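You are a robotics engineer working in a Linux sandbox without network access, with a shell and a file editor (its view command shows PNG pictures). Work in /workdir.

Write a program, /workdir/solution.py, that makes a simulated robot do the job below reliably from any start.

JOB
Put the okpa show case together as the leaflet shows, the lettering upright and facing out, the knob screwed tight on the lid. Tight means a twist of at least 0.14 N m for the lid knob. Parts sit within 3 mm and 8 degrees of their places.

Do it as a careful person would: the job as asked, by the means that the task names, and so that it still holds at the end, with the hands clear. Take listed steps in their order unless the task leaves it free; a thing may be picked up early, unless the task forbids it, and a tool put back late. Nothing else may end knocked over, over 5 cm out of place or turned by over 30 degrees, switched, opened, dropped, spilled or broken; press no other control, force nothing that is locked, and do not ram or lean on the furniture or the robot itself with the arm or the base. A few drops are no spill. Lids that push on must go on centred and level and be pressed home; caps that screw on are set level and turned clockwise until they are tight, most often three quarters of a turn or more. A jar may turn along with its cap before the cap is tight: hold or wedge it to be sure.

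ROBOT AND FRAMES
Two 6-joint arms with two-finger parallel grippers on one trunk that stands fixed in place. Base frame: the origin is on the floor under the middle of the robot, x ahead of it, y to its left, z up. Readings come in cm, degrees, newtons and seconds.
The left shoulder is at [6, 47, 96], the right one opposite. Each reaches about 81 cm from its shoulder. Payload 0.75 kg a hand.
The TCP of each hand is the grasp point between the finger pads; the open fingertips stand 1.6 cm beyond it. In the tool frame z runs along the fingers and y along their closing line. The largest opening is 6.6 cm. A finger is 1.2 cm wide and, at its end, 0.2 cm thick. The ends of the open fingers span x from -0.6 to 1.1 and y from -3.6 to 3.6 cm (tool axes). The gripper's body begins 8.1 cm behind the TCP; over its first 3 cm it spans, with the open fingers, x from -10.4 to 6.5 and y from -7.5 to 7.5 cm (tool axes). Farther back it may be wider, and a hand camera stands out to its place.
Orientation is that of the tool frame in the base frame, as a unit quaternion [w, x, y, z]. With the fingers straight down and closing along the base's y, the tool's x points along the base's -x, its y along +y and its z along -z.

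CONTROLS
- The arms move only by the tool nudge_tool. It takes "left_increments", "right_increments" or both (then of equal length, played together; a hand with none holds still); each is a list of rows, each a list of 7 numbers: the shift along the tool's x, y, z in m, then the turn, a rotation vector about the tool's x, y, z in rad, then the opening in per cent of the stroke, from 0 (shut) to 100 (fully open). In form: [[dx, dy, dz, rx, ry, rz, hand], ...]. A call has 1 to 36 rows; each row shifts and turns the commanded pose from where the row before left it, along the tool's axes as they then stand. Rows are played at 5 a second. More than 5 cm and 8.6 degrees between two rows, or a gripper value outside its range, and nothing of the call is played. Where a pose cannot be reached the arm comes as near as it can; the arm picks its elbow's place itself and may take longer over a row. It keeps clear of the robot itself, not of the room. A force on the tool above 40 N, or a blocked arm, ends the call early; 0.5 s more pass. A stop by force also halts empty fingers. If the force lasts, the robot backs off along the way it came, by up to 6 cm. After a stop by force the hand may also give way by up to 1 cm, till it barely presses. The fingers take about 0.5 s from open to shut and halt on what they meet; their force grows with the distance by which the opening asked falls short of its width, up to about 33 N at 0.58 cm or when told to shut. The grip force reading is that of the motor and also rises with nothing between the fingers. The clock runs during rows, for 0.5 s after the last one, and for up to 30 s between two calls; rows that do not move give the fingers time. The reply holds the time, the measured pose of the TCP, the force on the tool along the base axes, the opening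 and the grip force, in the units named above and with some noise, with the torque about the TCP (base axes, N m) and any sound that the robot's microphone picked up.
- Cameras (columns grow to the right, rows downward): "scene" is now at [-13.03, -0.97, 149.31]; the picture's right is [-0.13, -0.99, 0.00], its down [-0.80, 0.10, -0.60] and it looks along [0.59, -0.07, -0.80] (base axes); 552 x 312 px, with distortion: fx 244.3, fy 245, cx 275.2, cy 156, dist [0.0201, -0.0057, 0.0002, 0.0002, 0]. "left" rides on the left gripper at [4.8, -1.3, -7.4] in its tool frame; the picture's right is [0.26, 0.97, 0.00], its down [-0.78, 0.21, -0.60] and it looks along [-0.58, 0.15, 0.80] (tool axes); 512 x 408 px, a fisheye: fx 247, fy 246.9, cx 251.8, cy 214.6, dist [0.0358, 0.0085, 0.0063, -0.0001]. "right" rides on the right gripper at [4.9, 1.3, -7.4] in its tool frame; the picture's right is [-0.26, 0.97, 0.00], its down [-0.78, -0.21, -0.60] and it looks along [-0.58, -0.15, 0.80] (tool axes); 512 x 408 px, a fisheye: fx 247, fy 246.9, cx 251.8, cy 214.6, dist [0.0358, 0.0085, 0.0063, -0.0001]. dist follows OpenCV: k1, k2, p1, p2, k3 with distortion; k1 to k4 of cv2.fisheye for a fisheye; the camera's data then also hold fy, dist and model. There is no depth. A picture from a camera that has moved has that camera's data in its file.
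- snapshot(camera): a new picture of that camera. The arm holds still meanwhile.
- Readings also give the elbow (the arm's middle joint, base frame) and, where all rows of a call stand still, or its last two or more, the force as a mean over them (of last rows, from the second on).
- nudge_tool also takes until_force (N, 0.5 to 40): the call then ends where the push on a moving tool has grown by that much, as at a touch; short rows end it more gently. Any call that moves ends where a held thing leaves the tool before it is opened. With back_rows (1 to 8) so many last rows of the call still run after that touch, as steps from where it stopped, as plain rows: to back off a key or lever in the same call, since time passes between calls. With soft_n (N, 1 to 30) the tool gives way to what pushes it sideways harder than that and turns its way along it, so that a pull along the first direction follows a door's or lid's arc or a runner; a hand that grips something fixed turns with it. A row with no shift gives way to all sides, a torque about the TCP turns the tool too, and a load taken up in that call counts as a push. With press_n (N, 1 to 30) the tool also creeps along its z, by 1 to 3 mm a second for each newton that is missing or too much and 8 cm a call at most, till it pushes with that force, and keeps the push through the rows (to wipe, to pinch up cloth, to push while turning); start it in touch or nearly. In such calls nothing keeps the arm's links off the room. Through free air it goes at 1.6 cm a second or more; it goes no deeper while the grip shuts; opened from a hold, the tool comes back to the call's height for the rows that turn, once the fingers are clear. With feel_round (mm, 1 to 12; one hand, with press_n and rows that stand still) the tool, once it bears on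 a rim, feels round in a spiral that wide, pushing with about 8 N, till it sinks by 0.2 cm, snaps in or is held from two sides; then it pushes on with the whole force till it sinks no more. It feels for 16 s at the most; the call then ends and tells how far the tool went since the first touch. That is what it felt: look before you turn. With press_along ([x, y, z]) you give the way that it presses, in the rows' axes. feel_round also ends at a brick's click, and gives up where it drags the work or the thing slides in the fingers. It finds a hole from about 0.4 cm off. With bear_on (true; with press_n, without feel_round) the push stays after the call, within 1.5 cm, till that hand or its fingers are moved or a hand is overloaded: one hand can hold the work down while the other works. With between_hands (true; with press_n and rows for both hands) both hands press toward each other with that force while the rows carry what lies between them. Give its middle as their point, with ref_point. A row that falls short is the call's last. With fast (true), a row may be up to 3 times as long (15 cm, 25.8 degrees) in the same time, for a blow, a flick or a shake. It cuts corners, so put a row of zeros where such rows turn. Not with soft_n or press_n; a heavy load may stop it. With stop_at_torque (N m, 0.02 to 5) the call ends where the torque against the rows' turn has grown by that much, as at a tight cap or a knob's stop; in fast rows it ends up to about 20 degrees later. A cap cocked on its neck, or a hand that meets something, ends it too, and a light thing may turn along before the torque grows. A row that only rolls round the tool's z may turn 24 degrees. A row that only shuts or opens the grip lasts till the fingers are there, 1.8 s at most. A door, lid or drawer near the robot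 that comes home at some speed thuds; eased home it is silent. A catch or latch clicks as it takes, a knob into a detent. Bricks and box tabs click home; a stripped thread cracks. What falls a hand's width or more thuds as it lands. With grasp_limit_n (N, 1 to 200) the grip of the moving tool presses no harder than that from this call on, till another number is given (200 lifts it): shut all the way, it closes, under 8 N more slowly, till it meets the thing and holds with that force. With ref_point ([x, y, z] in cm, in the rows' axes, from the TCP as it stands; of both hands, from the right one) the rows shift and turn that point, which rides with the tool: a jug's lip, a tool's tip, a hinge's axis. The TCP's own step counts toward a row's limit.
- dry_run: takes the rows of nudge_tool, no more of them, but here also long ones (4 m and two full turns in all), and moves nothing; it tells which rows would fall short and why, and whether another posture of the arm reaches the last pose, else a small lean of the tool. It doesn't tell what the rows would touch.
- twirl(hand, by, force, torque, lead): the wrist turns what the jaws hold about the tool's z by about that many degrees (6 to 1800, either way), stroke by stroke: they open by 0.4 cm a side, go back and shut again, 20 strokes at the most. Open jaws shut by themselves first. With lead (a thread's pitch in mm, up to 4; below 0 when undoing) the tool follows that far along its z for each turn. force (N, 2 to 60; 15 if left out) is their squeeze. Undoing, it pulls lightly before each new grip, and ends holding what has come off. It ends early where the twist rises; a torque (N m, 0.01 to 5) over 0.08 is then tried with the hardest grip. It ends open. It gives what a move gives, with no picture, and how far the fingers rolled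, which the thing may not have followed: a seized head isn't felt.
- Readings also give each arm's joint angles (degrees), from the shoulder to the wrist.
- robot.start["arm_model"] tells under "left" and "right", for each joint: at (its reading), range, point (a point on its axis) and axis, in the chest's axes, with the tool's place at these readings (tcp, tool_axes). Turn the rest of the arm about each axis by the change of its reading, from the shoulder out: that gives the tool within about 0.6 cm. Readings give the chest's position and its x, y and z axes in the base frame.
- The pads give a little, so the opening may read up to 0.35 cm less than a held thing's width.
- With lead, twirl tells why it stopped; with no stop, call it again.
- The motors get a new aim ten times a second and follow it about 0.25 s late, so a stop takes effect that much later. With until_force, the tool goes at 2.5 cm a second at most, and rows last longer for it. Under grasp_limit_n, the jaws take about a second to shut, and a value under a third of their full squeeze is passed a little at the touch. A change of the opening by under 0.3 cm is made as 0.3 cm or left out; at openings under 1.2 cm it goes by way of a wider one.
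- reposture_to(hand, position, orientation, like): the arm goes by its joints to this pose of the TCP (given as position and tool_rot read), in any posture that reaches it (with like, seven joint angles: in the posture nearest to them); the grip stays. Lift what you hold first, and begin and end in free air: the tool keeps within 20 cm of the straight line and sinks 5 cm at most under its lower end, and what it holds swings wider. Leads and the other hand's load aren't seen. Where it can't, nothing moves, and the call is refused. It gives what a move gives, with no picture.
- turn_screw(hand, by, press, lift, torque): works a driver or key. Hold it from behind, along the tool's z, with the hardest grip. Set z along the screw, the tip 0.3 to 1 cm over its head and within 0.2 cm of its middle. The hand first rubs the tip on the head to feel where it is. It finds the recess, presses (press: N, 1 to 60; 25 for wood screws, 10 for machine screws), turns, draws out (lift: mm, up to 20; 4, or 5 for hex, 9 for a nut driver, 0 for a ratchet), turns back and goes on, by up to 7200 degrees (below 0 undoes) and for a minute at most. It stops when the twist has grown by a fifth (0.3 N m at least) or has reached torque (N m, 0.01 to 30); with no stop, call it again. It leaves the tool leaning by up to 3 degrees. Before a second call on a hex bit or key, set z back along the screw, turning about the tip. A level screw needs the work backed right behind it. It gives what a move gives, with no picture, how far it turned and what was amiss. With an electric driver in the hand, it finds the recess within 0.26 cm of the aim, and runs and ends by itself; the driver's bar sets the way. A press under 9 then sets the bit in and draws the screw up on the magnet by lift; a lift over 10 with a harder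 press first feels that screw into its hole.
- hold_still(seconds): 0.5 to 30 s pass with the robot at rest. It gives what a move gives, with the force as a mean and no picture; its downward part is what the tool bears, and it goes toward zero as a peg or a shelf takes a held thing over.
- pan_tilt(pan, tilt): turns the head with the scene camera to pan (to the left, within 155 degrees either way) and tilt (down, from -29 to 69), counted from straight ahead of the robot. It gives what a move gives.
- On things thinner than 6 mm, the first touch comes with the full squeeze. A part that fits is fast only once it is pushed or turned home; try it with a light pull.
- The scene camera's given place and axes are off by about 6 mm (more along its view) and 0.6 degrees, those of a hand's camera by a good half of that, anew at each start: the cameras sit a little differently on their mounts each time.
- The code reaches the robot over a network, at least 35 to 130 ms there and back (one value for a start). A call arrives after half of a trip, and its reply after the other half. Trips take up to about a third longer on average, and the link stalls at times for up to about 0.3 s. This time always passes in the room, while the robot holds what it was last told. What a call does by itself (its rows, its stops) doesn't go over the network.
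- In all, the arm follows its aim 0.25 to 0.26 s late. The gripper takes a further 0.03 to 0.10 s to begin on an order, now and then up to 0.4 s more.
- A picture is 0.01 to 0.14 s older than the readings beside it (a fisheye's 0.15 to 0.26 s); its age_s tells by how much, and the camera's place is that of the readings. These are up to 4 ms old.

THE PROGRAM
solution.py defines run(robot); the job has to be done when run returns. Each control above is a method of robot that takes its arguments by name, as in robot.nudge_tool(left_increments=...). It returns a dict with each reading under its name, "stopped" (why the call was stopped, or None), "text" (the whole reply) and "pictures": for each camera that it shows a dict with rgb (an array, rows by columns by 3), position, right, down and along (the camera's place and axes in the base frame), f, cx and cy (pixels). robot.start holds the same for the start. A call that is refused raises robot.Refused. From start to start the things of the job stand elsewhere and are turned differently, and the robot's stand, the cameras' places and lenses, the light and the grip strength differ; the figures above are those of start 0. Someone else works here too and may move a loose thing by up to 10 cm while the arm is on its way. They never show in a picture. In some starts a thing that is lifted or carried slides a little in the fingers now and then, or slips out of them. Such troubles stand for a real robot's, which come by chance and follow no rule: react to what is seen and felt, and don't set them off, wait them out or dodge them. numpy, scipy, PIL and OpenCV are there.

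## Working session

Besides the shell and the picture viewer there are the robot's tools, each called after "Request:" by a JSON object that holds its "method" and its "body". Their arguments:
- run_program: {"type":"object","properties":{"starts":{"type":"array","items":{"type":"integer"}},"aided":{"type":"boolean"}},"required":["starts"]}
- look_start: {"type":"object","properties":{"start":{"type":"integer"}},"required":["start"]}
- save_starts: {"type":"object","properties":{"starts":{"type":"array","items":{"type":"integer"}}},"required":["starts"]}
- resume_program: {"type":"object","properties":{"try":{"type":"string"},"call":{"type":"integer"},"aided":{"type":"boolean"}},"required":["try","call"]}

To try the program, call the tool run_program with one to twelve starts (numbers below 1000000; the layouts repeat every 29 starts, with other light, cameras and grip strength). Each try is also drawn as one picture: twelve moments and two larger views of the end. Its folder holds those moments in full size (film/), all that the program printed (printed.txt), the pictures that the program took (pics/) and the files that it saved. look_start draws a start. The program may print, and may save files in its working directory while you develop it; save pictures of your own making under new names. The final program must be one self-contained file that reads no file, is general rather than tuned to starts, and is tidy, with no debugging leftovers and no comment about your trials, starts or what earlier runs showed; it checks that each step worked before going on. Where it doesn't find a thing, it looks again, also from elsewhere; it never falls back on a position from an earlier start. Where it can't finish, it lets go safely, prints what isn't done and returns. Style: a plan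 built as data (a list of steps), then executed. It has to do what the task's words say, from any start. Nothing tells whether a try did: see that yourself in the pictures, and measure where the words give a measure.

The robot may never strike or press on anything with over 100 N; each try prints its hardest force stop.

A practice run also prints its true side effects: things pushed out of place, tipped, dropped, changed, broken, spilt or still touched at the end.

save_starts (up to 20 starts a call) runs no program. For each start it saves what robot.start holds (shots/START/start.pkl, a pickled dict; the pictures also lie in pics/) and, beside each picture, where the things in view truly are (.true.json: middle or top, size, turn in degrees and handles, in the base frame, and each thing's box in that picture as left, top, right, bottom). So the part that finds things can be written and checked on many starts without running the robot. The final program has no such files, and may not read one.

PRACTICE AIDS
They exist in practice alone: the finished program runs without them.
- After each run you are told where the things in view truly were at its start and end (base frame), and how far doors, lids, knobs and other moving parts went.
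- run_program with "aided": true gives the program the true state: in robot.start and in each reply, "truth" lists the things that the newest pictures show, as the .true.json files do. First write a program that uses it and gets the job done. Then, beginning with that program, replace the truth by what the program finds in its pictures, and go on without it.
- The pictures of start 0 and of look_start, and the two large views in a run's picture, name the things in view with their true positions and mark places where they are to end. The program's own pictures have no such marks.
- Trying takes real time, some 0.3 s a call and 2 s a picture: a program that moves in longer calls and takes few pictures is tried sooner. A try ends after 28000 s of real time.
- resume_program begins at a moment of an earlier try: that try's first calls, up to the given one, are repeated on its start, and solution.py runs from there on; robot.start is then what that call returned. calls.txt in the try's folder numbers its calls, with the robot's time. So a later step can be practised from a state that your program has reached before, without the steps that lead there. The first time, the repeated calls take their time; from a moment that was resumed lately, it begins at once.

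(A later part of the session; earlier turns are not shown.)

Request:
{"method": "run_program", "body": {"starts": [41,42,43,44,45,46,47,48,49,50,51,52], "aided": true}}

```text
start 41: the program ran to its end; ended at 1073 s after 509 calls; force stops 0; side effects: none; picture: runs/026_start41/film.png
truly, at the start (base frame, cm): show case plinth middle [41.9, -12.6, 75.3], turned -98.0 degrees; corner post middle [54.9, 30.6, 82.6], turned 92.0 degrees; corner post middle [55.0, 24.6, 82.6], turned -88.0 degrees; corner post middle [55.2, 18.6, 82.6], turned -178.0 degrees; corner post middle [55.4, 12.6, 82.6], turned 2.0 degrees; top frame middle [37.2, 19.6, 75.8], turned -88.0 degrees; lettered pane middle [46.0, -44.5, 81.2], turned -94.0 degrees; short pane middle [49.7, -44.7, 81.2], turned -94.0 degrees; short pane middle [53.4, -44.9, 81.2], turned -94.0 degrees; long plain pane middle [57.1, -45.2, 81.2], turned -94.0 degrees; show case lid middle [34.6, -43.8, 76.8], turned -94.0 degrees; lid knob middle [58.6, 6.6, 76.1], turned 2.0 degrees; post board middle [42.7, 19.8, 75.3], turned -88.0 degrees; pane board middle [42.4, -44.2, 75.5], turned -94.0 degrees; show case leaflet middle [74.2, -1.6, 87.3], turned -87.0 degrees
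truly, at the end (base frame, cm): show case plinth middle [33.1, -9.5, 75.3], turned -91.0 degrees; corner post middle [24.8, -20.9, 82.3], turned -2.0 degrees; corner post middle [25.3, 2.2, 82.3], turned -91.0 degrees; corner post middle [40.8, -21.2, 82.3], turned 89.0 degrees; top frame middle [33.1, -9.6, 90.2], turned -91.0 degrees; lettered pane middle [25.0, -9.4, 82.9], turned -91.0 degrees; short pane middle [32.8, -21.0, 82.9], turned -1.0 degrees; show case lid middle [33.1, -9.6, 92.3], turned 88.0 degrees; lid knob middle [33.1, -9.6, 94.3], turned -21.0 degrees; pane board middle [42.4, -44.2, 75.5], turned -94.0 degrees; post board middle [42.7, 19.8, 75.3], turned -88.0 degrees; yellow t-shirt middle [60.0, 49.4, 77.5], its own corners (two of the hem, then the upper outer ends) [[59.5, 41.3, 74.2], [57.7, 48.9, 74.1], [69.8, 51.0, 74.1], [52.7, 43.3, 74.3]], the middle of its top edge [65.3, 58.6, 74.2], 17% lying open
309 slide in the lettered  - the lettered pane has shifted in the fingers
380 lay the lid in the fra - the arm stopped on its way: stopped in row 36 (right hand): the held t

start 42: the program ran to its end; ended at 1170 s after 513 calls; force stops 0; side effects: none; picture: runs/026_start42/film.png
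truly, at the start (base frame, cm): show case plinth middle [47.4, 4.2, 75.3], turned 81.0 degrees; corner post middle [54.3, 46.0, 82.6], turned 90.0 degrees; corner post middle [54.4, 40.0, 82.6], turned -90.0 degrees; corner post middle [54.4, 34.0, 82.6], turned -180.0 degrees; corner post middle [54.4, 28.0, 82.6], turned 0.0 degrees; top frame middle [36.4, 35.4, 75.8], turned -90.0 degrees; lettered pane middle [46.7, -30.8, 81.2], turned -96.0 degrees; short pane middle [50.4, -31.2, 81.2], turned -96.0 degrees; short pane middle [54.1, -31.6, 81.2], turned -96.0 degrees; long plain pane middle [57.7, -31.9, 81.2], turned -96.0 degrees; show case lid middle [35.3, -29.7, 76.8], turned -96.0 degrees; lid knob middle [36.4, 34.9, 76.1], turned 90.0 degrees; pane board middle [43.1, -30.5, 75.5], turned -96.0 degrees; post board middle [41.9, 35.4, 75.3], turned -90.0 degrees
truly, at the end (base frame, cm): show case plinth middle [33.6, 4.1, 75.3], turned 89.0 degrees; corner post middle [25.4, -7.2, 82.3], turned -1.0 degrees; corner post middle [25.8, 15.8, 82.4], turned -91.0 degrees; top frame middle [33.6, 4.1, 90.2], turned 89.0 degrees; lettered pane middle [25.6, 4.2, 82.9], turned -91.0 degrees; short pane middle [33.5, -7.5, 82.9], turned -1.0 degrees; show case lid middle [33.7, 4.0, 92.3], turned -91.0 degrees; lid knob middle [33.7, 4.0, 94.3], turned -177.0 degrees; post board middle [41.9, 35.4, 75.3], turned -90.0 degrees; pane board middle [43.1, -30.5, 75.5], turned -96.0 degrees

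start 43: the program ran to its end; ended at 1055 s after 521 calls; force stops 0; side effects: none; picture: runs/026_start43/film.png
truly, at the start (base frame, cm): show case plinth middle [44.7, 8.1, 75.3], turned 0.0 degrees; corner post middle [60.6, 45.2, 82.6], turned 89.0 degrees; corner post middle [60.4, 39.2, 82.6], turned -91.0 degrees; corner post middle [60.3, 33.2, 82.6], turned 179.0 degrees; corner post middle [60.2, 27.2, 82.6], turned -1.0 degrees; top frame middle [42.3, 35.1, 75.8], turned -91.0 degrees; lettered pane middle [51.2, -23.7, 81.2], turned -84.0 degrees; short pane middle [54.9, -23.4, 81.2], turned -84.0 degrees; short pane middle [58.6, -23.0, 81.2], turned -84.0 degrees; long plain pane middle [62.2, -22.6, 81.2], turned -84.0 degrees; show case lid middle [38.3, -27.2, 76.8], turned 81.0 degrees; lid knob middle [55.1, 30.2, 76.1], turned -90.0 degrees; pane board middle [47.6, -24.1, 75.5], turned -84.0 degrees; yellow t-shirt middle [65.0, 64.4, 77.5], its own corners (two of the hem, then the upper outer ends) [[64.5, 56.3, 74.2], [62.7, 63.9, 74.1], [74.8, 66.0, 74.1], [57.7, 58.3, 74.3]], the middle of its top edge [70.3, 73.6, 74.2], 17% lying open
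truly, at the end (base frame, cm): show case plinth middle [41.3, 9.4, 75.3], turned 2.0 degrees; corner post middle [30.1, 1.0, 82.3], turned 2.0 degrees; corner post middle [29.6, 17.0, 82.3], turned -88.0 degrees; top frame middle [41.4, 9.4, 90.2], turned 2.0 degrees; lettered pane middle [41.7, 1.3, 82.9], turned 2.0 degrees; short pane middle [29.8, 9.1, 82.9], turned -88.0 degrees; long plain pane middle [41.1, 17.4, 82.9], turned 2.0 degrees; show case lid middle [41.4, 9.4, 92.3], turned -179.0 degrees; lid knob middle [41.4, 9.4, 94.3], turned 166.0 degrees; post board middle [47.8, 35.0, 75.3], turned -91.0 degrees; pane board middle [47.5, -24.2, 75.5], turned -85.0 degrees

start 44: the program ran to its end; ended at 1328 s after 601 calls; force stops 0; side effects: none; picture: runs/026_start44/film.png
truly, at the start (base frame, cm): show case plinth middle [40.3, -6.7, 75.3], turned -16.0 degrees; corner post middle [55.9, 36.3, 82.6], turned 88.0 degrees; corner post middle [55.7, 30.3, 82.6], turned -92.0 degrees; corner post middle [55.5, 24.3, 82.6], turned 178.0 degrees; corner post middle [55.4, 18.3, 82.6], turned -2.0 degrees; top frame middle [37.6, 26.4, 75.8], turned -92.0 degrees; lettered pane middle [46.7, -38.3, 81.2], turned -91.0 degrees; short pane middle [50.4, -38.4, 81.2], turned -91.0 degrees; short pane middle [54.1, -38.4, 81.2], turned -91.0 degrees; long plain pane middle [57.8, -38.5, 81.2], turned -91.0 degrees; show case lid middle [35.3, -38.1, 76.8], turned -91.0 degrees; lid knob middle [55.4, 10.8, 75.8], turned -89.0 degrees; pane board middle [43.1, -38.2, 75.5], turned -91.0 degrees; post board middle [43.1, 26.2, 75.3], turned -92.0 degrees
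truly, at the end (base frame, cm): show case plinth middle [36.8, -7.3, 75.3], turned -3.0 degrees; corner post middle [24.9, -14.7, 82.3], turned -3.0 degrees; corner post middle [25.7, 1.3, 82.3], turned -93.0 degrees; top frame middle [36.8, -7.3, 90.2], turned -3.0 degrees; lettered pane middle [36.4, -15.3, 82.9], turned -3.0 degrees; short pane middle [25.2, -6.7, 82.9], turned -93.0 degrees; show case lid middle [36.8, -7.3, 92.3], turned -2.0 degrees; lid knob middle [36.8, -7.3, 94.3], turned -66.0 degrees; pane board middle [43.1, -38.2, 75.5], turned -91.0 degrees; post board middle [43.1, 26.2, 75.3], turned -92.0 degrees; yellow t-shirt middle [60.0, 54.4, 77.5], its own corners (two of the hem, then the upper outer ends) [[59.5, 46.3, 74.2], [57.7, 53.9, 74.1], [69.8, 56.0, 74.1], [52.7, 48.3, 74.3]], the middle of its top edge [65.3, 63.6, 74.2], 17% lying open
24 draw the plinth within - a fingertip is not in its socket
39 draw the plinth within - a fingertip is not in its socket
54 draw the plinth within - a fingertip is not in its socket
69 draw the plinth within - a fingertip is not in its socket
87 draw the plinth within - a fingertip is not in its socket
102 draw the plinth within - a fingertip is not in its socket

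start 45: the program ran to its end; ended at 1245 s after 617 calls; force stops 0; side effects: none; picture: runs/026_start45/film.png
truly, at the start (base frame, cm): show case plinth middle [40.5, 2.4, 75.3], turned 14.0 degrees; corner post middle [55.3, 45.9, 82.6], turned 92.0 degrees; corner post middle [55.5, 39.9, 82.6], turned -88.0 degrees; corner post middle [55.8, 33.9, 82.6], turned -178.0 degrees; corner post middle [56.0, 27.9, 82.6], turned 2.0 degrees; top frame middle [37.7, 34.7, 75.8], turned -88.0 degrees; lettered pane middle [46.1, -25.5, 81.2], turned -90.0 degrees; short pane middle [49.8, -25.5, 81.2], turned -90.0 degrees; short pane middle [53.5, -25.5, 81.2], turned -90.0 degrees; long plain pane middle [57.2, -25.5, 81.2], turned -90.0 degrees; show case lid middle [34.7, -25.5, 76.8], turned -90.0 degrees; lid knob middle [56.4, 22.0, 76.1], turned 31.0 degrees; pane board middle [42.5, -25.5, 75.5], turned -90.0 degrees; post board middle [43.2, 34.9, 75.3], turned -88.0 degrees
truly, at the end (base frame, cm): show case plinth middle [38.4, 5.9, 75.3], turned 15.0 degrees; corner post middle [29.4, -4.9, 82.3], turned 16.0 degrees; corner post middle [25.2, 10.6, 82.3], turned -75.0 degrees; top frame middle [38.4, 5.9, 90.2], turned 15.0 degrees; lettered pane middle [40.6, -1.9, 82.9], turned 15.0 degrees; short pane middle [27.3, 2.9, 82.9], turned -75.0 degrees; long plain pane middle [36.4, 13.6, 82.9], turned -165.0 degrees; show case lid middle [38.5, 5.9, 92.3], turned -164.0 degrees; lid knob middle [38.5, 5.9, 94.3], turned 46.0 degrees; post board middle [43.2, 34.9, 75.3], turned -88.0 degrees; pane board middle [42.5, -25.5, 75.5], turned -90.0 degrees
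425 slide in the lettered  - the lettered pane is wedged between the posts
442 slide in the lettered  - the lettered pane has shifted in the fingers

start 46: the program ran to its end; ended at 237 s after 153 calls; force stops 0; side effects: none; picture: runs/026_start46/film.png
truly, at the start (base frame, cm): show case plinth middle [46.4, 4.5, 75.3], turned 19.0 degrees; corner post middle [62.3, 48.2, 82.6], turned 88.0 degrees; corner post middle [62.1, 42.2, 82.6], turned -92.0 degrees; corner post middle [61.9, 36.2, 82.6], turned 178.0 degrees; corner post middle [61.7, 30.2, 82.6], turned -2.0 degrees; top frame middle [44.0, 38.4, 75.8], turned -92.0 degrees; lettered pane middle [51.0, -27.7, 81.2], turned -84.0 degrees; short pane middle [54.7, -27.3, 81.2], turned -84.0 degrees; short pane middle [58.4, -26.9, 81.2], turned -84.0 degrees; long plain pane middle [62.0, -26.5, 81.2], turned -84.0 degrees; show case lid middle [39.7, -28.9, 76.8], turned -84.0 degrees; lid knob middle [60.6, 22.7, 75.7], turned 147.0 degrees; pane board middle [47.4, -28.1, 75.5], turned -84.0 degrees; yellow t-shirt middle [65.0, 64.4, 77.5], its own corners (two of the hem, then the upper outer ends) [[64.5, 56.3, 74.2], [62.7, 63.9, 74.1], [74.8, 66.0, 74.1], [57.7, 58.3, 74.3]], the middle of its top edge [70.3, 73.6, 74.2], 17% lying open; post board middle [49.5, 38.2, 75.3], turned -92.0 degrees
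truly, at the end (base frame, cm): show case plinth middle [47.0, 4.8, 75.3], turned 18.0 degrees; corner post middle [62.3, 48.2, 82.6], turned 88.0 degrees; corner post middle [62.1, 42.2, 82.6], turned -92.0 degrees; corner post middle [61.9, 36.2, 82.6], turned 178.0 degrees; corner post middle [61.7, 30.2, 82.6], turned -2.0 degrees; top frame middle [44.0, 38.4, 75.8], turned -92.0 degrees; lettered pane middle [51.0, -27.7, 81.2], turned -84.0 degrees; short pane middle [54.7, -27.3, 81.2], turned -84.0 degrees; short pane middle [58.4, -26.9, 81.2], turned -84.0 degrees; long plain pane middle [62.0, -26.5, 81.2], turned -84.0 degrees; show case lid middle [39.7, -28.9, 76.8], turned -84.0 degrees; lid knob middle [60.6, 22.7, 75.7], turned 147.0 degrees; post board middle [49.5, 38.2, 75.3], turned -92.0 degrees; pane board middle [47.4, -28.1, 75.5], turned -84.0 degrees
25 draw the plinth within - a fingertip is not in its socket
41 draw the plinth within - a fingertip is not in its socket
56 draw the plinth within - a fingertip is not in its socket
71 draw the plinth within - a fingertip is not in its socket
88 draw the plinth within - a fingertip is not in its socket
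103 draw the plinth within - a fingertip is not in its socket
118 draw the plinth within - a fingertip is not in its socket
133 draw the plinth within - a fingertip is not in its socket
148 draw the plinth within - a fingertip is not in its socket

start 47: the program ran to its end; ended at 1098 s after 491 calls; force stops 0; side effects: none; picture: runs/026_start47/film.png
truly, at the start (base frame, cm): show case plinth middle [49.2, -6.7, 75.3], turned -177.0 degrees; corner post middle [60.5, 32.4, 82.6], turned 89.0 degrees; corner post middle [60.4, 26.4, 82.6], turned -91.0 degrees; corner post middle [60.4, 20.4, 82.6], turned 179.0 degrees; corner post middle [60.3, 14.4, 82.6], turned -1.0 degrees; top frame middle [42.4, 22.1, 75.8], turned -91.0 degrees; lettered pane middle [51.3, -38.8, 81.2], turned -100.0 degrees; short pane middle [54.9, -39.4, 81.2], turned -100.0 degrees; short pane middle [58.6, -40.1, 81.2], turned -100.0 degrees; long plain pane middle [62.2, -40.7, 81.2], turned -100.0 degrees; show case lid middle [38.9, -37.9, 76.8], turned 77.0 degrees; lid knob middle [55.0, 11.7, 76.1], turned 82.0 degrees; pane board middle [47.8, -38.2, 75.5], turned -100.0 degrees; post board middle [47.9, 22.0, 75.3], turned -91.0 degrees; show case leaflet middle [79.4, -15.0, 87.3], turned -89.0 degrees
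truly, at the end (base frame, cm): show case plinth middle [42.0, -8.6, 75.3], turned 178.0 degrees; corner post middle [30.8, -0.2, 82.3], turned -91.0 degrees; corner post middle [53.2, -17.1, 82.3], turned 88.0 degrees; corner post middle [30.2, -16.2, 82.3], turned -2.0 degrees; top frame middle [41.9, -8.6, 90.2], turned -2.0 degrees; lettered pane middle [41.6, -16.7, 82.9], turned -2.0 degrees; short pane middle [53.5, -9.0, 82.9], turned 88.0 degrees; short pane middle [30.4, -8.2, 82.9], turned -92.0 degrees; show case lid middle [41.9, -8.6, 92.3], turned 179.0 degrees; lid knob middle [41.9, -8.6, 94.3], turned 47.0 degrees; pane board middle [47.8, -38.2, 75.5], turned -100.0 degrees; post board middle [47.9, 22.0, 75.3], turned -91.0 degrees

start 48: the program ran to its end; ended at 1309 s after 653 calls; force stops 0; side effects: none; picture: runs/026_start48/film.png
truly, at the start (base frame, cm): show case plinth middle [45.2, 0.1, 75.3], turned 170.0 degrees; corner post middle [61.5, 44.7, 82.6], turned 88.0 degrees; corner post middle [61.3, 38.7, 82.6], turned -92.0 degrees; corner post middle [61.1, 32.7, 82.6], turned 178.0 degrees; corner post middle [60.9, 26.7, 82.6], turned -2.0 degrees; top frame middle [43.2, 34.8, 75.8], turned -92.0 degrees; lettered pane middle [51.4, -29.7, 81.2], turned -91.0 degrees; short pane middle [55.1, -29.7, 81.2], turned -91.0 degrees; short pane middle [58.8, -29.7, 81.2], turned -91.0 degrees; long plain pane middle [62.5, -29.8, 81.2], turned -91.0 degrees; show case lid middle [40.4, -26.9, 76.8], turned 82.0 degrees; lid knob middle [55.2, 21.5, 76.1], turned 178.0 degrees; yellow t-shirt middle [65.0, 64.4, 77.5], its own corners (two of the hem, then the upper outer ends) [[64.5, 56.4,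 74.2], [62.7, 63.9, 74.1], [74.8, 66.1, 74.1], [57.7, 58.4, 74.3]], the middle of its top edge [70.2, 73.6, 74.2], 17% lying open; pane board middle [47.8, -29.6, 75.5], turned -91.0 degrees
truly, at the end (base frame, cm): show case plinth middle [41.5, 7.5, 75.3], turned 178.0 degrees; corner post middle [29.6, -0.1, 82.3], turned -2.0 degrees; corner post middle [30.2, 15.9, 82.3], turned -93.0 degrees; top frame middle [41.5, 7.4, 90.2], turned -2.0 degrees; lettered pane middle [41.1, -0.6, 82.9], turned -2.0 degrees; short pane middle [53.0, 6.9, 82.9], turned -92.0 degrees; short pane middle [30.0, 7.8, 82.9], turned -92.0 degrees; show case lid middle [41.6, 7.5, 92.3], turned 177.0 degrees; lid knob middle [41.6, 7.5, 94.3], turned 141.0 degrees; post board middle [48.7, 34.6, 75.3], turned -92.0 degrees; pane board middle [47.8, -29.6, 75.5], turned -91.0 degrees
405 slide in the plain lon - the plain pane is wedged between the posts

start 49: the program ran to its end; ended at 1079 s after 504 calls; force stops 0; side effects: none; picture: runs/026_start49/film.png
truly, at the start (base frame, cm): show case plinth middle [44.6, 1.2, 75.3], turned 22.0 degrees; corner post middle [58.3, 42.6, 82.6], turned 93.0 degrees; corner post middle [58.6, 36.6, 82.6], turned -87.0 degrees; corner post middle [58.9, 30.6, 82.6], turned -177.0 degrees; corner post middle [59.2, 24.6, 82.6], turned 3.0 degrees; top frame middle [40.8, 31.2, 75.8], turned -87.0 degrees; lettered pane middle [50.8, -29.9, 81.2], turned -88.0 degrees; short pane middle [54.5, -29.8, 81.2], turned -88.0 degrees; short pane middle [58.2, -29.7, 81.2], turned -88.0 degrees; long plain pane middle [61.9, -29.6, 81.2], turned -88.0 degrees; show case lid middle [38.5, -26.9, 76.8],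 turned 101.0 degrees; lid knob middle [40.8, 30.7, 76.1], turned 93.0 degrees; yellow t-shirt middle [65.0, 59.4, 77.5], its own corners (two of the hem, then the upper outer ends) [[64.5, 51.3, 74.2], [62.7, 58.9, 74.1], [74.8, 61.0, 74.1], [57.7, 53.3, 74.3]], the middle of its top edge [70.3, 68.6, 74.2], 17% lying open
truly, at the end (base frame, cm): show case plinth middle [41.4, 5.4, 75.3], turned 4.0 degrees; corner post middle [30.4, -3.4, 82.3], turned 4.0 degrees; corner post middle [29.4, 12.6, 82.3], turned -86.0 degrees; top frame middle [41.4, 5.5, 90.2], turned 4.0 degrees; lettered pane middle [42.0, -2.6, 82.9], turned 4.0 degrees; short pane middle [29.9, 4.7, 82.9], turned -87.0 degrees; show case lid middle [41.4, 5.5, 92.3], turned -175.0 degrees; lid knob middle [41.4, 5.5, 94.3], turned 165.0 degrees; post board middle [46.3, 31.5, 75.3], turned -87.0 degrees; pane board middle [47.2, -30.0, 75.5], turned -88.0 degrees

start 50: the program ran to its end; ended at 1103 s after 507 calls; force stops 0; side effects: none; picture: runs/026_start50/film.png
truly, at the start (base frame, cm): show case plinth middle [50.2, -1.7, 75.3], turned -164.0 degrees; corner post middle [60.2, 39.0, 82.6], turned 94.0 degrees; corner post middle [60.6, 33.0, 82.6], turned -86.0 degrees; corner post middle [60.9, 27.0, 82.6], turned -176.0 degrees; corner post middle [61.3, 21.1, 82.6], turned 4.0 degrees; top frame middle [42.9, 27.4, 75.8], turned -86.0 degrees; lettered pane middle [51.1, -31.7, 81.2], turned -90.0 degrees; short pane middle [54.8, -31.7, 81.2], turned -90.0 degrees; short pane middle [58.5, -31.7, 81.2], turned -90.0 degrees; long plain pane middle [62.2, -31.7, 81.2], turned -90.0 degrees; show case lid middle [37.8, -36.1, 76.8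], turned 80.0 degrees; lid knob middle [42.9, 26.9, 76.1], turned 94.0 degrees; pane board middle [47.5, -31.7, 75.5], turned -90.0 degrees; post board middle [48.4, 27.8, 75.3], turned -86.0 degrees
truly, at the end (base frame, cm): show case plinth middle [40.5, -6.4, 75.3], turned -178.0 degrees; corner post middle [29.3, -14.8, 82.3], turned 2.0 degrees; corner post middle [52.3, -14.0, 82.3], turned 93.0 degrees; corner post middle [28.7, 1.1, 82.3], turned -88.0 degrees; top frame middle [40.5, -6.4, 90.2], turned 2.0 degrees; lettered pane middle [40.7, -14.5, 82.9], turned 2.0 degrees; short pane middle [29.0, -6.8, 82.9], turned -88.0 degrees; show case lid middle [40.5, -6.4, 92.3], turned 3.0 degrees; lid knob middle [40.5, -6.4, 94.3], turned 162.0 degrees; pane board middle [47.5, -31.7, 75.5], turned -90.0 degrees; post board middle [48.4, 27.8, 75.3], turned -86.0 degrees

start 51: the program ran to its end; ended at 1172 s after 552 calls; force stops 0; side effects: none; picture: runs/026_start51/film.png
truly, at the start (base frame, cm): show case plinth middle [45.0, -8.6, 75.3], turned 163.0 degrees; corner post middle [61.4, 37.7, 82.6], turned 92.0 degrees; corner post middle [61.5, 31.7, 82.6], turned -88.0 degrees; corner post middle [61.7, 25.7, 82.6], turned -178.0 degrees; corner post middle [61.9, 19.7, 82.6], turned 2.0 degrees; top frame middle [43.7, 26.7, 75.8], turned -88.0 degrees; lettered pane middle [51.0, -40.9, 81.2], turned -80.0 degrees; short pane middle [54.7, -40.3, 81.2], turned -80.0 degrees; short pane middle [58.3, -39.7, 81.2], turned -80.0 degrees; long plain pane middle [61.9, -39.0, 81.2], turned -80.0 degrees; show case lid middle [41.3, -43.6, 76.8], turned 98.0 degrees; lid knob middle [56.7, 27.2, 76.1],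 turned -74.0 degrees; pane board middle [47.5, -41.5, 75.5], turned -80.0 degrees; post board middle [49.2, 26.8, 75.3], turned -88.0 degrees
truly, at the end (base frame, cm): show case plinth middle [42.2, -8.8, 75.3], turned 174.0 degrees; corner post middle [29.9, -15.5, 82.3], turned -6.0 degrees; corner post middle [31.7, 0.4, 82.3], turned -96.0 degrees; corner post middle [54.5, -2.1, 82.3], turned 174.0 degrees; corner post middle [52.8, -18.1, 82.3], turned 84.0 degrees; top frame middle [42.2, -8.8, 90.2], turned 174.0 degrees; lettered pane middle [41.3, -16.8, 82.9], turned -7.0 degrees; short pane middle [53.6, -10.1, 82.9], turned 83.0 degrees; short pane middle [30.8, -7.5, 82.9], turned -97.0 degrees; long plain pane middle [43.2, -0.9, 82.9], turned 173.0 degrees; show case lid middle [42.1, -8.8, 92.3], turned -7.0 degrees; lid knob middle [42.1, -8.8, 94.3], turned 171.0 degrees; pane board middle [47.5, -41.5, 75.5], turned -80.0 degrees; post board middle [49.2, 26.8, 75.3], turned -88.0 degrees
75 stand post 1 in the pl - the post has shifted in the fingers
205 slide in short pane 1 - the arm stopped on its way: stopped in row 12 (right hand): the held t

start 52: the program ran to its end; ended at 1033 s after 475 calls; force stops 0; side effects: none; picture: runs/026_start52/film.png
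truly, at the start (base frame, cm): show case plinth middle [44.6, -7.5, 75.3], turned -178.0 degrees; corner post middle [55.6, 36.4, 82.6], turned 94.0 degrees; corner post middle [56.0, 30.5, 82.6], turned -86.0 degrees; corner post middle [56.4, 24.5, 82.6], turned -176.0 degrees; corner post middle [56.8, 18.5, 82.6], turned 4.0 degrees; top frame middle [38.3, 24.7, 75.8], turned -86.0 degrees; lettered pane middle [46.8, -33.8, 81.2], turned -87.0 degrees; short pane middle [50.5, -33.6, 81.2], turned -87.0 degrees; short pane middle [54.2, -33.4, 81.2], turned -87.0 degrees; long plain pane middle [57.9, -33.1, 81.2], turned -87.0 degrees; show case lid middle [37.8, -40.7, 76.8], turned -87.0 degrees; lid knob middle [38.4, 24.2, 76.1], turned 94.0 degrees; pane board middle [43.2, -33.9, 75.5], turned -87.0 degrees; post board middle [43.8, 25.1, 75.3], turned -86.0 degrees; show case leaflet middle [76.7, -11.7, 87.3], turned -95.0 degrees
truly, at the end (base frame, cm): show case plinth middle [37.2, -7.4, 75.3], turned -178.0 degrees; corner post middle [25.9, -15.7, 82.3], turned 2.0 degrees; corner post middle [25.5, 0.3, 82.3], turned -88.0 degrees; top frame middle [37.2, -7.4, 90.2], turned 2.0 degrees; lettered pane middle [37.4, -15.4, 82.9], turned 1.0 degrees; short pane middle [25.7, -7.7, 82.9], turned -88.0 degrees; show case lid middle [37.2, -7.4, 92.3], turned 2.0 degrees; lid knob middle [37.2, -7.4, 94.3], turned -43.0 degrees; pane board middle [43.2, -33.9, 75.5], turned -87.0 degrees; post board middle [43.8, 25.1, 75.3], turned -86.0 degrees; yellow t-shirt middle [60.0, 54.4, 77.5], its own corners (two of the hem, then the upper outer ends) [[59.5, 46.3, 74.2], [57.7, 53.9, 74.1], [69.8, 56.0, 74.1], [52.7, 48.3, 74.3]], the middle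 of its top edge [65.3, 63.6, 74.2], 17% lying open
```

```bash
cd /workdir; wc -l src/*.py; ls runs | tail -30; cat build.sh; cat src/c9_skills.py
```

```text
   181 src/c1_geometry.py
   183 src/c2_shapes.py
   218 src/c3_vision.py
   203 src/c4_world.py
   133 src/c5_arm.py
   321 src/c6_planning.py
   144 src/c7_finding.py
   446 src/c8_job.py
   436 src/c9_skills.py
  2265 total
024_start10
024_start13
024_start18
024_start2
024_start24
024_start6
025_start29
025_start30
025_start31
025_start32
025_start33
025_start34
025_start35
025_start36
025_start37
025_start38
025_start39
025_start40
026_start41
026_start42
026_start43
026_start44
026_start45
026_start46
026_start47
026_start48
026_start49
026_start50
026_start51
026_start52
#!/bin/bash
# build.sh EXPERIMENT : development build
cd /workdir
cat src/c*.py dev/common.py "$@" dev/tail.py > solution.py
python3 -m py_compile solution.py
# ----------------------------------------------------------------------------------------- handling

ASIDES = [(0, 0), (0, 0), (0, 0.15), (0, -0.15), (0.15, 0), (-0.15, 0), (0, 0)]
LET_GO, IN_GROOVES = spread(0.12, 0.12, 0.3, 1.2, 1.2, 1.5), spread(0.12, 0.04, 0.3, 0.2, 1, 0.3)
LEANING, LAID_IN = spread(0.12, 0.12, 0.06, 2.5, 2.5, 1.5), spread(0.1, 0.1, 0.03, 0.1, 0.1, 0.5)
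TIGHT = 0.25


class Assembler(Observer):
    """The skills: fetching, handing over, setting in and screwing."""

    def holding(self, arm, part):
        return abs(arm.opening - part.kind.width + 0.08) < min(0.45, part.kind.width / 2)

    def approach(self, part, way):
        """Brings the open fingers round a part, looking as they near it; a pane shows only by what it stands in."""
        arm, expected = way.arm, part.pose
        arm.grip = 100 * part.kind.opening / STROKE
        for move, share in ((self.travel, 1), (self.glide, 0.4)):
            move(arm, way.tool(part.pose) @ exp(share * log(way.exit)))
            seen = self.regard(arm, part)
            if not (part.held or part in seen or (part in self.panes and (share < 1 or part.parent in seen))):
                self.miss(part.parent if share == 1 and part.parent in self.boards and part.parent not in seen else part)
            if np.any(np.greater(apart(expected, part.pose), (2, 15))):
                raise Trouble(f'the {part.name} is not placed as it seemed')
        self.settle(arm, way.tool(part.pose))
        print('  at grasp', D6(way.tool(part.pose), arm.pose), S6(self.world.doubt(arm, part)))  # DEV

    def grab(self, part, way):
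        arm, kind = way.arm, part.kind
        self.approach(part, way)
        self.set_grip(arm, 0)
        if not self.holding(arm, part):
            self.release(arm, kind.opening, way.exit)
            if part.held:
                raise Trouble(f'the second hand did not get hold of the {part.name}')
            self.miss(part)
        self.world.attach(part, arm)
        self.world.loosen(part, seen_from(inv(part.local), spread(0.04, 0.5, 0.04, 3, 0.7, 3)))
        squared = np.diag([0, 0.03 ** -2, 0, np.radians(kind.give) ** -2, 0, np.radians(kind.give) ** -2])
        self.world.fuse(arm, part, way.grasp, squared)
        arm.held, part.gripped, part.floor, part.alternatives = part, part.local, self.table.pose[2, 3], []

    def release(self, arm, width, way):
        self.set_grip(arm, width)
        arm.held = None
        self.glide(arm, arm.pose @ way)

    def recheck(self, arm, viewers, doubt=1.0):
        """Makes sure that the part is still in hand and measures anew how it sits there; returns what was seen."""
        part = arm.held
        if not self.holding(arm, part):
            raise Trouble(f'the {part.name} has slipped out')
        before = part.local  # DEV
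        self.world.loosen(part, seen_from(inv(part.local), spread(0.1, 0.01, 0.15, part.kind.give, 1.5, 0.3) * doubt ** 2))
        seen = [thing for viewer in viewers for thing in self.regard(viewer, part)]
        print('  in hand moved', D6(inv(before), inv(part.local)), S6(self.world.doubt(arm, part)), arm.opening)  # DEV
        return seen

    def as_planned(self, way):
        part = way.arm.held
        distance, angle = apart(way.grasp, inv(part.local))
        if distance > 0.9 or angle > 7:
            raise Trouble(f'the {part.name} has shifted in the fingers')

    def fetch(self, part, way):
        """Takes a part and lifts it clear; one that slides and stays in its stand is let go again."""
        arm, parent = way.arm, part.parent
        self.grab(part, way)
        start, local = part.pose, inv(parent.pose) @ part.pose
        if parent is self.table and not part.fallen:
            part.origin = parent, local
        self.glide(arm, raised(arm, shift(z=part.rise + 1) @ arm.pose, 2.5), 0.5)
        self.recheck(arm, [arm])
        lifted = (part.pose - start)[2, 3]
        if lifted < part.rise + 0.2:
            self.press(arm, shift(z=-lifted) @ arm.pose)
            self.world.put(part, parent, local, IN_STAND)
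            self.release(arm, part.kind.opening, way.exit)
            raise Trouble(f'the {part.name} did not come free')
        self.as_planned(way)

    def hand_over(self, move):
        part, giver, taker = move.part, move.pick.arm, move.place.arm
        self.travel(giver, move.relay @ inv(part.local))
        self.recheck(giver, [giver])
        if not self.behold(taker, part):
            self.behold(taker, part, anew=True)
        self.as_planned(move.pick)
        self.grab(part, replace(move.place, exit=PARTING))
        self.release(giver, part.kind.opening, PARTING)
        self.recheck(taker, self.arms)

    def attend(self, move, anew):
        """Brings the camera of the free hand to bear on the seat."""
        kind, seat = move.part.kind, move.base.pose @ move.seat
        busy = [move.tool(height) @ way for height in (0, move.depth / 2, move.depth) for way in (np.eye(4), move.place.exit) if move.part.held]
        self.watch(self.other(move.place.arm), apply(seat, kind.sights), seat[:3, :3] @ kind.face, anew, busy)

    def bring(self, move):
        """Holds the part over its seat, with the other hand's camera on the spot."""
        part, arm = move.part, move.place.arm
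        self.travel(arm, raised(arm, move.tool(move.depth + HOVER), 2.0))
        part.floor = (move.base.pose @ move.seat)[2, 3]
        for anew in (False, True):
            self.attend(move, anew)
            seen = self.recheck(arm, (arm, self.other(arm)), 2.0)
            if part in seen and move.base in seen + [self.table]:
                break
        if move.base not in seen + [self.table]:
            self.miss(move.base)
        self.as_planned(move.place)

    def enter(self, move, aside, strict):
        """Lines the part up while it comes down, then dips it; tells whether it went in or met the rim."""
        arm, depth = move.place.arm, move.depth
        helper, offset = self.other(arm), shift(*(move.base.pose @ move.seat)[:3, :2] @ np.array(aside))
        self.glide(arm, offset @ move.tool(depth + 1.0), 0.4)
        self.recheck(arm, (arm, helper), 0.7)
        self.as_planned(move.place)
        for height in (0.7, 0.5, 0.35, 0.3, 0.3):
            self.glide(arm, offset @ move.tool(depth + height), 0.3)
            self.regard(arm, move.part)
            print('   line', D6(move.base.pose @ move.seat, move.part.pose))  # DEV
            if height < 0.6 and move.beside(aside) < 0.12:
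                break
        for dip, felt, seen in [(1.2, 0.25, 0.4 if strict else -1)] if depth < 1 else [(0.9, 0.25, 0.3), (1.8, 1.0, 0.8)]:
            self.press(arm, shift(z=depth - dip - move.height()) @ arm.pose if dip > 1.5 else offset @ move.tool(depth - dip), 0.3)
            print('  felt', D6(move.base.pose @ move.seat, move.part.pose), '%.2f' % (move.height() - depth), arm.force)  # DEV
            if move.height() > depth - felt:
                return False
            self.world.loosen(arm, arm.stray / 4)
            self.recheck(arm, [helper], 1.5)
            print('  dip', D6(move.base.pose @ move.seat, move.part.pose), '%.2f %.2f' % (move.beside(), move.height() - depth), arm.force)  # DEV
            if move.height() > depth - seen:
                return False
        return True

    def glazing(self, move):
        return move.part in self.panes and move.base is self.plinth

    def splayed(self, move):
        """Whether the posts at a pane's ends lean apart, as they do when an end has missed its groove."""
        posts = sorted(self.posts, key=lambda post: apart(post.local, move.seat)[0])[:2]
        for look in range(3):
            if look:
                self.attend(move, True)
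            picture, camera = self.snapshot(self.other(move.place.arm))
            fits = [self.world.measure(picture, camera, post, post.local) for post in posts]
            print('  fits', [fit and float(round(fit.share, 2)) for fit in fits])  # DEV
            if all(fit is not None and fit.good for fit in fits):
                first, second = (apply(inv(fit.camera), [0 * Z, POST_LENGTH * Z]) for fit in fits)
                feet, tops = np.linalg.norm(first - second, axis=1)
                print('  splay %.2f' % (tops - feet), move.part.held, [(t['centre'], t['tilt']) for p in posts for t in tr(self.link, p)])  # DEV
                return tops - feet > 0.85
        return False

    def lower(self, move, strict):
        """Takes a part that has entered down to its seat; tells whether it got there."""
        arm, last = move.place.arm, move.place.drop - 0.7
        for height in (10, 7.5, 5, 2.3) if self.glazing(move) else (last,):
            self.press(arm, move.tool(height), 0.6)
            print('  down', height, D6(move.base.pose @ move.seat, move.part.pose), arm.force)  # DEV
            if move.depth > 1 and move.height() > max(height, 0) + 0.9:
                return False
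        if self.glazing(move):
            if strict and self.splayed(move):
                return False
            self.press(arm, move.tool(max(last, 0.3)), 0.6)
        return True

    def insert(self, move):
        arm = move.place.arm
        for attempt, aside in enumerate(ASIDES):
            if self.enter(move, aside, attempt < 2) and self.lower(move, attempt < 5):
                return
            self.press(arm, shift(z=move.depth + 1.2 - move.clearance()) @ arm.pose, 0.6)
        raise Trouble(f'the {move.part.name} does not go in')

    def confirm(self, move):
        """Looks whether a part that was let go sits in its seat."""
        part, arm = move.part, move.place.arm
        if self.glazing(move) and self.splayed(move):
            self.world.put(part, move.base, shift(z=1.2) @ move.seat, IN_GROOVES)
            part.rise = move.depth - 1
            raise Trouble(f'the {part.name} is wedged between the posts')
        opaque, leeway = part not in self.panes, 0.45 * max(1.0, move.depth)
        part.alternatives = [move.seat @ shift(z=np.clip(move.depth, 0.8, 1.8))] * opaque
        sightings, needed = sum(part in self.regard(viewer, part) for viewer in (self.other(arm), arm)), 2 if opaque else 1
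        for viewer in (self.other(arm), arm):
            if sightings < needed or (opaque and move.astray() > 0.9 * leeway):
                sightings += self.behold(viewer, part, True)
        print('  left', sightings, D6(move.seat, part.local), S6(self.world.doubt(part, move.base)))  # DEV
        part.alternatives, part.rise = [], max(move.depth - move.clearance(), 0.5)
        if sightings < needed:
            self.lose(part)
            raise Trouble(f'the {part.name} is not to be seen in its place')
        if (opaque and move.astray() > leeway) or (part.fallen and apart(move.seat, part.local)[1] > 45):
            raise Trouble(f'the {part.name} does not sit right')
        part.fallen = False

    def take_up(self, move):
        print(describe(move))  # DEV
        if not move.part.held:
            move.part.tried[move.pick.grasp.tobytes()] += 0.5
            self.fetch(move.part, move.pick)
        if move.relay is not None:
            self.hand_over(move)

    def carry_out(self, move):
        part, arm = move.part, move.place.arm
        self.take_up(move)
        self.bring(move)
        try:
            self.insert(move)
            self.press(arm, arm.pose)
        except Trouble:
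            self.take(self.link.hold_still(seconds=1))
            if self.holding(arm, part):
                raise
        self.world.put(part, move.base, move.seat, IN_GROOVES if self.glazing(move) else LET_GO)
        self.release(arm, part.kind.opening, move.place.exit)
        self.confirm(move)

    def set_back(self, part):
        """Returns the part in hand to where it was taken from."""
        parent, local = part.origin
        move = self.transfer(part, parent, [local @ turn('z', angle) for angle in ((0, 90, 180, 270) if part in self.posts else (0,))],
                             part.kind.stand_depth)
        if move is None:
            raise Trouble(f'no way to set the {part.name} back')
        self.carry_out(move)

    def choose(self, parts, base, places, turns):
        """The handiest transfer of one of these parts to the first place that has one; a fallen post may go in with either end."""
        def handiest(place):
            moves = [self.transfer(part, base, [place @ turn('z', angle) for angle in turns], part.kind.seat_depth) for part in parts]
            return min(filter(None, moves), key=lambda move: move.cost, default=None)

        for place in places:
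            move = handiest(place)
            if parts[0].fallen:
                parts[0].flip()
                other = handiest(place)
                if other is not None and (move is None or other.cost < move.cost):
                    return other
                parts[0].flip()
            if move is not None:
                return move
        return None

    def fit(self, parts, base, places, turns):
        """Builds one of these parts into the free place that is farthest from where they are kept."""
        loose = [part for part in parts if part.seat is None]
        if base in self.wanted or not any(part.held for part in loose):
            self.survey()
        self.require(base, *loose)
        loose = [part for part in loose if part.held or part.fallen or part.parent is base][:1] or loose
        for part in [part for part in loose if part.alternatives]:
            self.examine(part)
        free = [place for place in places if all(part.seat is None or part.parent is not base or apart(place, part.seat)[0] > 1 for part in self.parts)]
        free.sort(key=lambda place: -np.linalg.norm((base.pose @ place)[:3, 3] - shoulder(1 if parts is self.posts else -1)))
        move = self.choose(loose, base, free, turns)
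        if move is None and loose[0].fallen and (detour := self.transfer(loose[0], None, [], 0)):
            self.take_up(detour)
            move = self.choose(loose, base, free, turns)
        if move is None:
            if loose[0].held:
                self.set_back(loose[0])
            raise Trouble(f'no way to bring the {loose[0].name} to its place')
        self.carry_out(move)
        self.build_in(move)

    def build_in(self, move):
        part = move.part
        part.seat = move.seat
        self.patterns.pop(part, None)
        self.world.put(part, move.base, move.seat, LEANING if part in self.posts + self.panes else LAID_IN)
        if part is self.frame:
            self.patterns.pop(self.plinth, None)
        if part in self.posts:
            self.plinth.shape = replace(self.plinth.shape, edges=self.plinth.shape.edges + [edge.moved(move.seat) for edge in part.shape.edges])

    def tighten(self):
        """Twirls the knob until the wrist meets the tight torque twice in a row."""
        knob, stops = self.knob, 0
        ways = self.holds(knob.kind, upright(knob.kind.grasps), knob.pose, 0, self.space([knob])).values()
        if not ways:
            raise Trouble('the knob is out of reach from above')
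        way = min(ways, key=lambda way: way.cost + abs(way.arm.posture(way.tool(knob.pose))[5] - 20 * way.arm.side) / 100)
        arm = way.arm
        for _ in range(12):
            self.approach(knob, way)
            reply = self.take(self.link.twirl(hand=arm.name, by=450, torque=TIGHT, lead=1.0))
            print('twirl', reply['stopped'], reply.get('fingers rolled'), reply.get('strokes'), tr(self.link, knob))  # DEV
            arm.anchor()
            self.set_grip(arm, STROKE)
            self.press(arm, arm.pose @ way.exit @ turn('z', arm.side * arm.joints[5] / 8), 1.0)
            self.world.loosen(knob, spread(0.02, 0.02, 0.12, 0, 0, 0))
            self.world.loosen(self.plinth, spread(0.2, 0.2, 0, 0, 0, 2))
            self.regard(arm, knob)
            print('screwed', P6(knob.local), P6(self.plinth.pose))  # DEV
            stops = stops + 1 if 'torque asked for' in (reply['stopped'] or '') else 0
            if stops == 2:
                return
        raise Trouble('the knob does not get tight')

    def socket_grips(self, goal):
        """For each arm a tool pose, in the plinth's frame, with the shut fingers' tip square in the mouth of a socket."""
        space, options = self.space([self.plinth]), {}
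        for arm, corner in itertools.product(self.arms, CORNERS):
            mouth = self.plinth.pose @ shift(*SOCKET_AT * corner, PLINTH_TOP)
            toward = heading(pose(np.c_[mouth[:3, 3] - shoulder(arm.side), Y, Z]))
            for tilt, swing in itertools.product(range(10, 41, 5), (0, -20, 20)):
                square = wrap(toward + swing - heading(mouth), 90)
                tool = shift(*mouth[:3, 3]) @ pointing(toward + swing, tilt, square) @ shift(-0.35, 0, -1.56)
                postures = [arm.posture(shift(z=height) @ tool) for height in (-1, 5)]
                arrival = arm.posture(shift(*apply(goal @ inv(self.plinth.pose), mouth[:3, 3]) - mouth[:3, 3] - Z) @ tool)
                cost = strain(arm, postures).max() + min(strain(arm, arrival)[0], 6) + (tilt / 25) ** 2 + abs(swing) / 100
                if stretch(shift(z=5) @ tool, arm.side) < REACH and space.room(arm, postures, 0).min() > 0:
                    options.setdefault(arm, []).append((cost, corner, tool))
        pairs = sorted(itertools.product(*[options.get(arm, []) for arm in self.arms]), key=lambda pair: pair[0][0] + pair[1][0])
        for (_, corner, left), (_, other, right) in pairs:
            coming = [self.right.posture(shift(z=height) @ right) for height in (0, 5)]
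            if corner != other and Space(arm_boxes(self.left, self.left.posture(left))).room(self.right, coming, 0).min() > 1.5:
                return {self.left: inv(self.plinth.pose) @ left, self.right: inv(self.plinth.pose) @ right}
        raise Trouble('the plinth is out of reach')

    def draw_plinth(self):
        """Slides the plinth, with a fingertip of each hand in a socket, to where both arms reach all of its seats."""
        if self.wanted:
            self.survey()
        plinth, goal = self.plinth, self.goal_for_plinth()
        if np.all(np.less(apart(plinth.pose, goal), (1.5, 4))):
            return
        grips = self.socket_grips(goal)
        for arm, grip in grips.items():
            arm.grip = 0.0
            (self.travel if arm is self.left else self.drive)(arm, shift(z=5) @ plinth.pose @ grip)
            for move, back in ((self.glide, 2.0), (self.settle, 0.6)):
                if plinth not in self.regard(arm):
                    self.miss(plinth)
                move(arm, plinth.pose @ grip @ shift(z=-back))
        for arm, grip in grips.items():
            self.press(arm, plinth.pose @ grip @ shift(z=1.1))
        tips = {arm: apply(inv(plinth.pose) @ arm.pose, [0.35, 0, 1.56]) for arm in grips}
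        print('  tips', *tips.values())  # DEV
        if max(tip[2] for tip in tips.values()) > PLINTH_TOP - 0.25:
            raise Trouble('a fingertip is not in its socket')
        self.play({arm: arm.aims([arm.posture(shift(*apply(at, tip) - apply(plinth.pose, tip)) @ arm.pose)
                                  for at in between(plinth.pose, goal, 0.8, 2)]) for arm, tip in tips.items()})
        self.world.put(plinth, self.table, inv(self.table.pose) @ goal, RESTING)
        self.follow({arm: arm.line(shift(z=4) @ arm.pose @ shift(z=-2)) for arm in grips})
        if not any([plinth in self.regard(arm) for arm in grips]):
            self.miss(plinth)
        print('plinth', P6(goal), P6(plinth.pose))  # DEV
        if not np.all(np.less(apart(plinth.pose, goal), (2, 6))):
            raise Trouble('the plinth did not follow the fingers')

    def recover(self):
        """Notes what has been dropped, and draws empty hands back from what they are close to."""
        self.take(self.link.hold_still(seconds=1))
        for arm in self.arms:
            self.world.loosen(arm, arm.stray)
            if arm.held and not self.holding(arm, arm.held):
                self.lose(arm.held)
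                arm.held = None
            if arm.held is None and self.space().room(arm, [arm.joints], arm.opening)[0] < 1:
                self.press(arm, raised(arm, arm.pose @ shift(z=-3), 3), 0.8)

    def withdraw(self):
        """Lets go of what is in hand, back in its stand or else set down, and takes the hands clear."""
        self.recover()
        for arm in self.arms:
            if arm.held:
                with contextlib.suppress(Trouble):
                    self.set_back(arm.held)
        for arm in self.arms:
            if arm.held:
                part = arm.held
                self.press(arm, shift(z=-self.space([part]).drop(apply(part.pose, part.shape.points()))) @ arm.pose, 0.8)
                self.world.attach(part, self.table)
                self.release(arm, part.kind.opening, PARTING)
        for arm in self.arms:
            self.park(arm)


# ----------------------------------------------------------------------------------------- the plan

@dataclass
class Step:
    task: str
    action: callable
    arguments: tuple = ()
    attempts: int = 9


def plan(job):
    plinth, either_way = job.plinth, (0, 180)
    return [Step('find the parts', job.scout, attempts=3),
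            Step('draw the plinth within reach', job.draw_plinth),
            *[Step(f'stand post {n} in the plinth', job.fit, (job.posts, plinth, POST_SEATS, (0,))) for n in (1, 2, 3, 4)],
            *[Step(f'slide in short pane {n}', job.fit, (job.short_panes, plinth, SHORT_SEATS, either_way)) for n in (1, 2)],
            Step('slide in the plain long pane', job.fit, ([job.plain], plinth, LONG_SEATS, either_way)),
            Step('slide in the lettered pane, lettering outward', job.fit, ([job.lettered], plinth, LONG_SEATS, (0,))),
            Step('set the top frame on the posts', job.fit, ([job.frame], plinth, [FRAME_SEAT], either_way)),
            Step('lay the lid in the frame', job.fit, ([job.lid], job.frame, [LID_SEAT], either_way)),
            Step('set the knob on the stud', job.fit, ([job.knob], job.lid, [KNOB_SEAT], range(0, 360, 72))),
            Step('screw the knob tight', job.tighten, attempts=5)]


def execute(job, step):
    """Tries a step until its own checks pass; tells whether they did."""
    for attempt in range(step.attempts):
        try:
            if attempt:
                job.recover()
            step.action(*step.arguments)
            done(job, step)  # DEV
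            return True
        except (Trouble, job.link.Refused) as trouble:
            print(f'{step.task}: {trouble}')
            troubled(job, step, trouble)  # DEV
    return False


def run(robot):
    job = Assembler(robot)
    steps = plan(job)
    while steps and execute(job, steps[0]):
        steps.pop(0)
    try:
        job.withdraw()
    except (Trouble, robot.Refused) as trouble:
        print(f'take the hands clear: {trouble}')
    print('Not done: ' + '; '.join(step.task for step in steps) if steps else 'The show case is together.')
```

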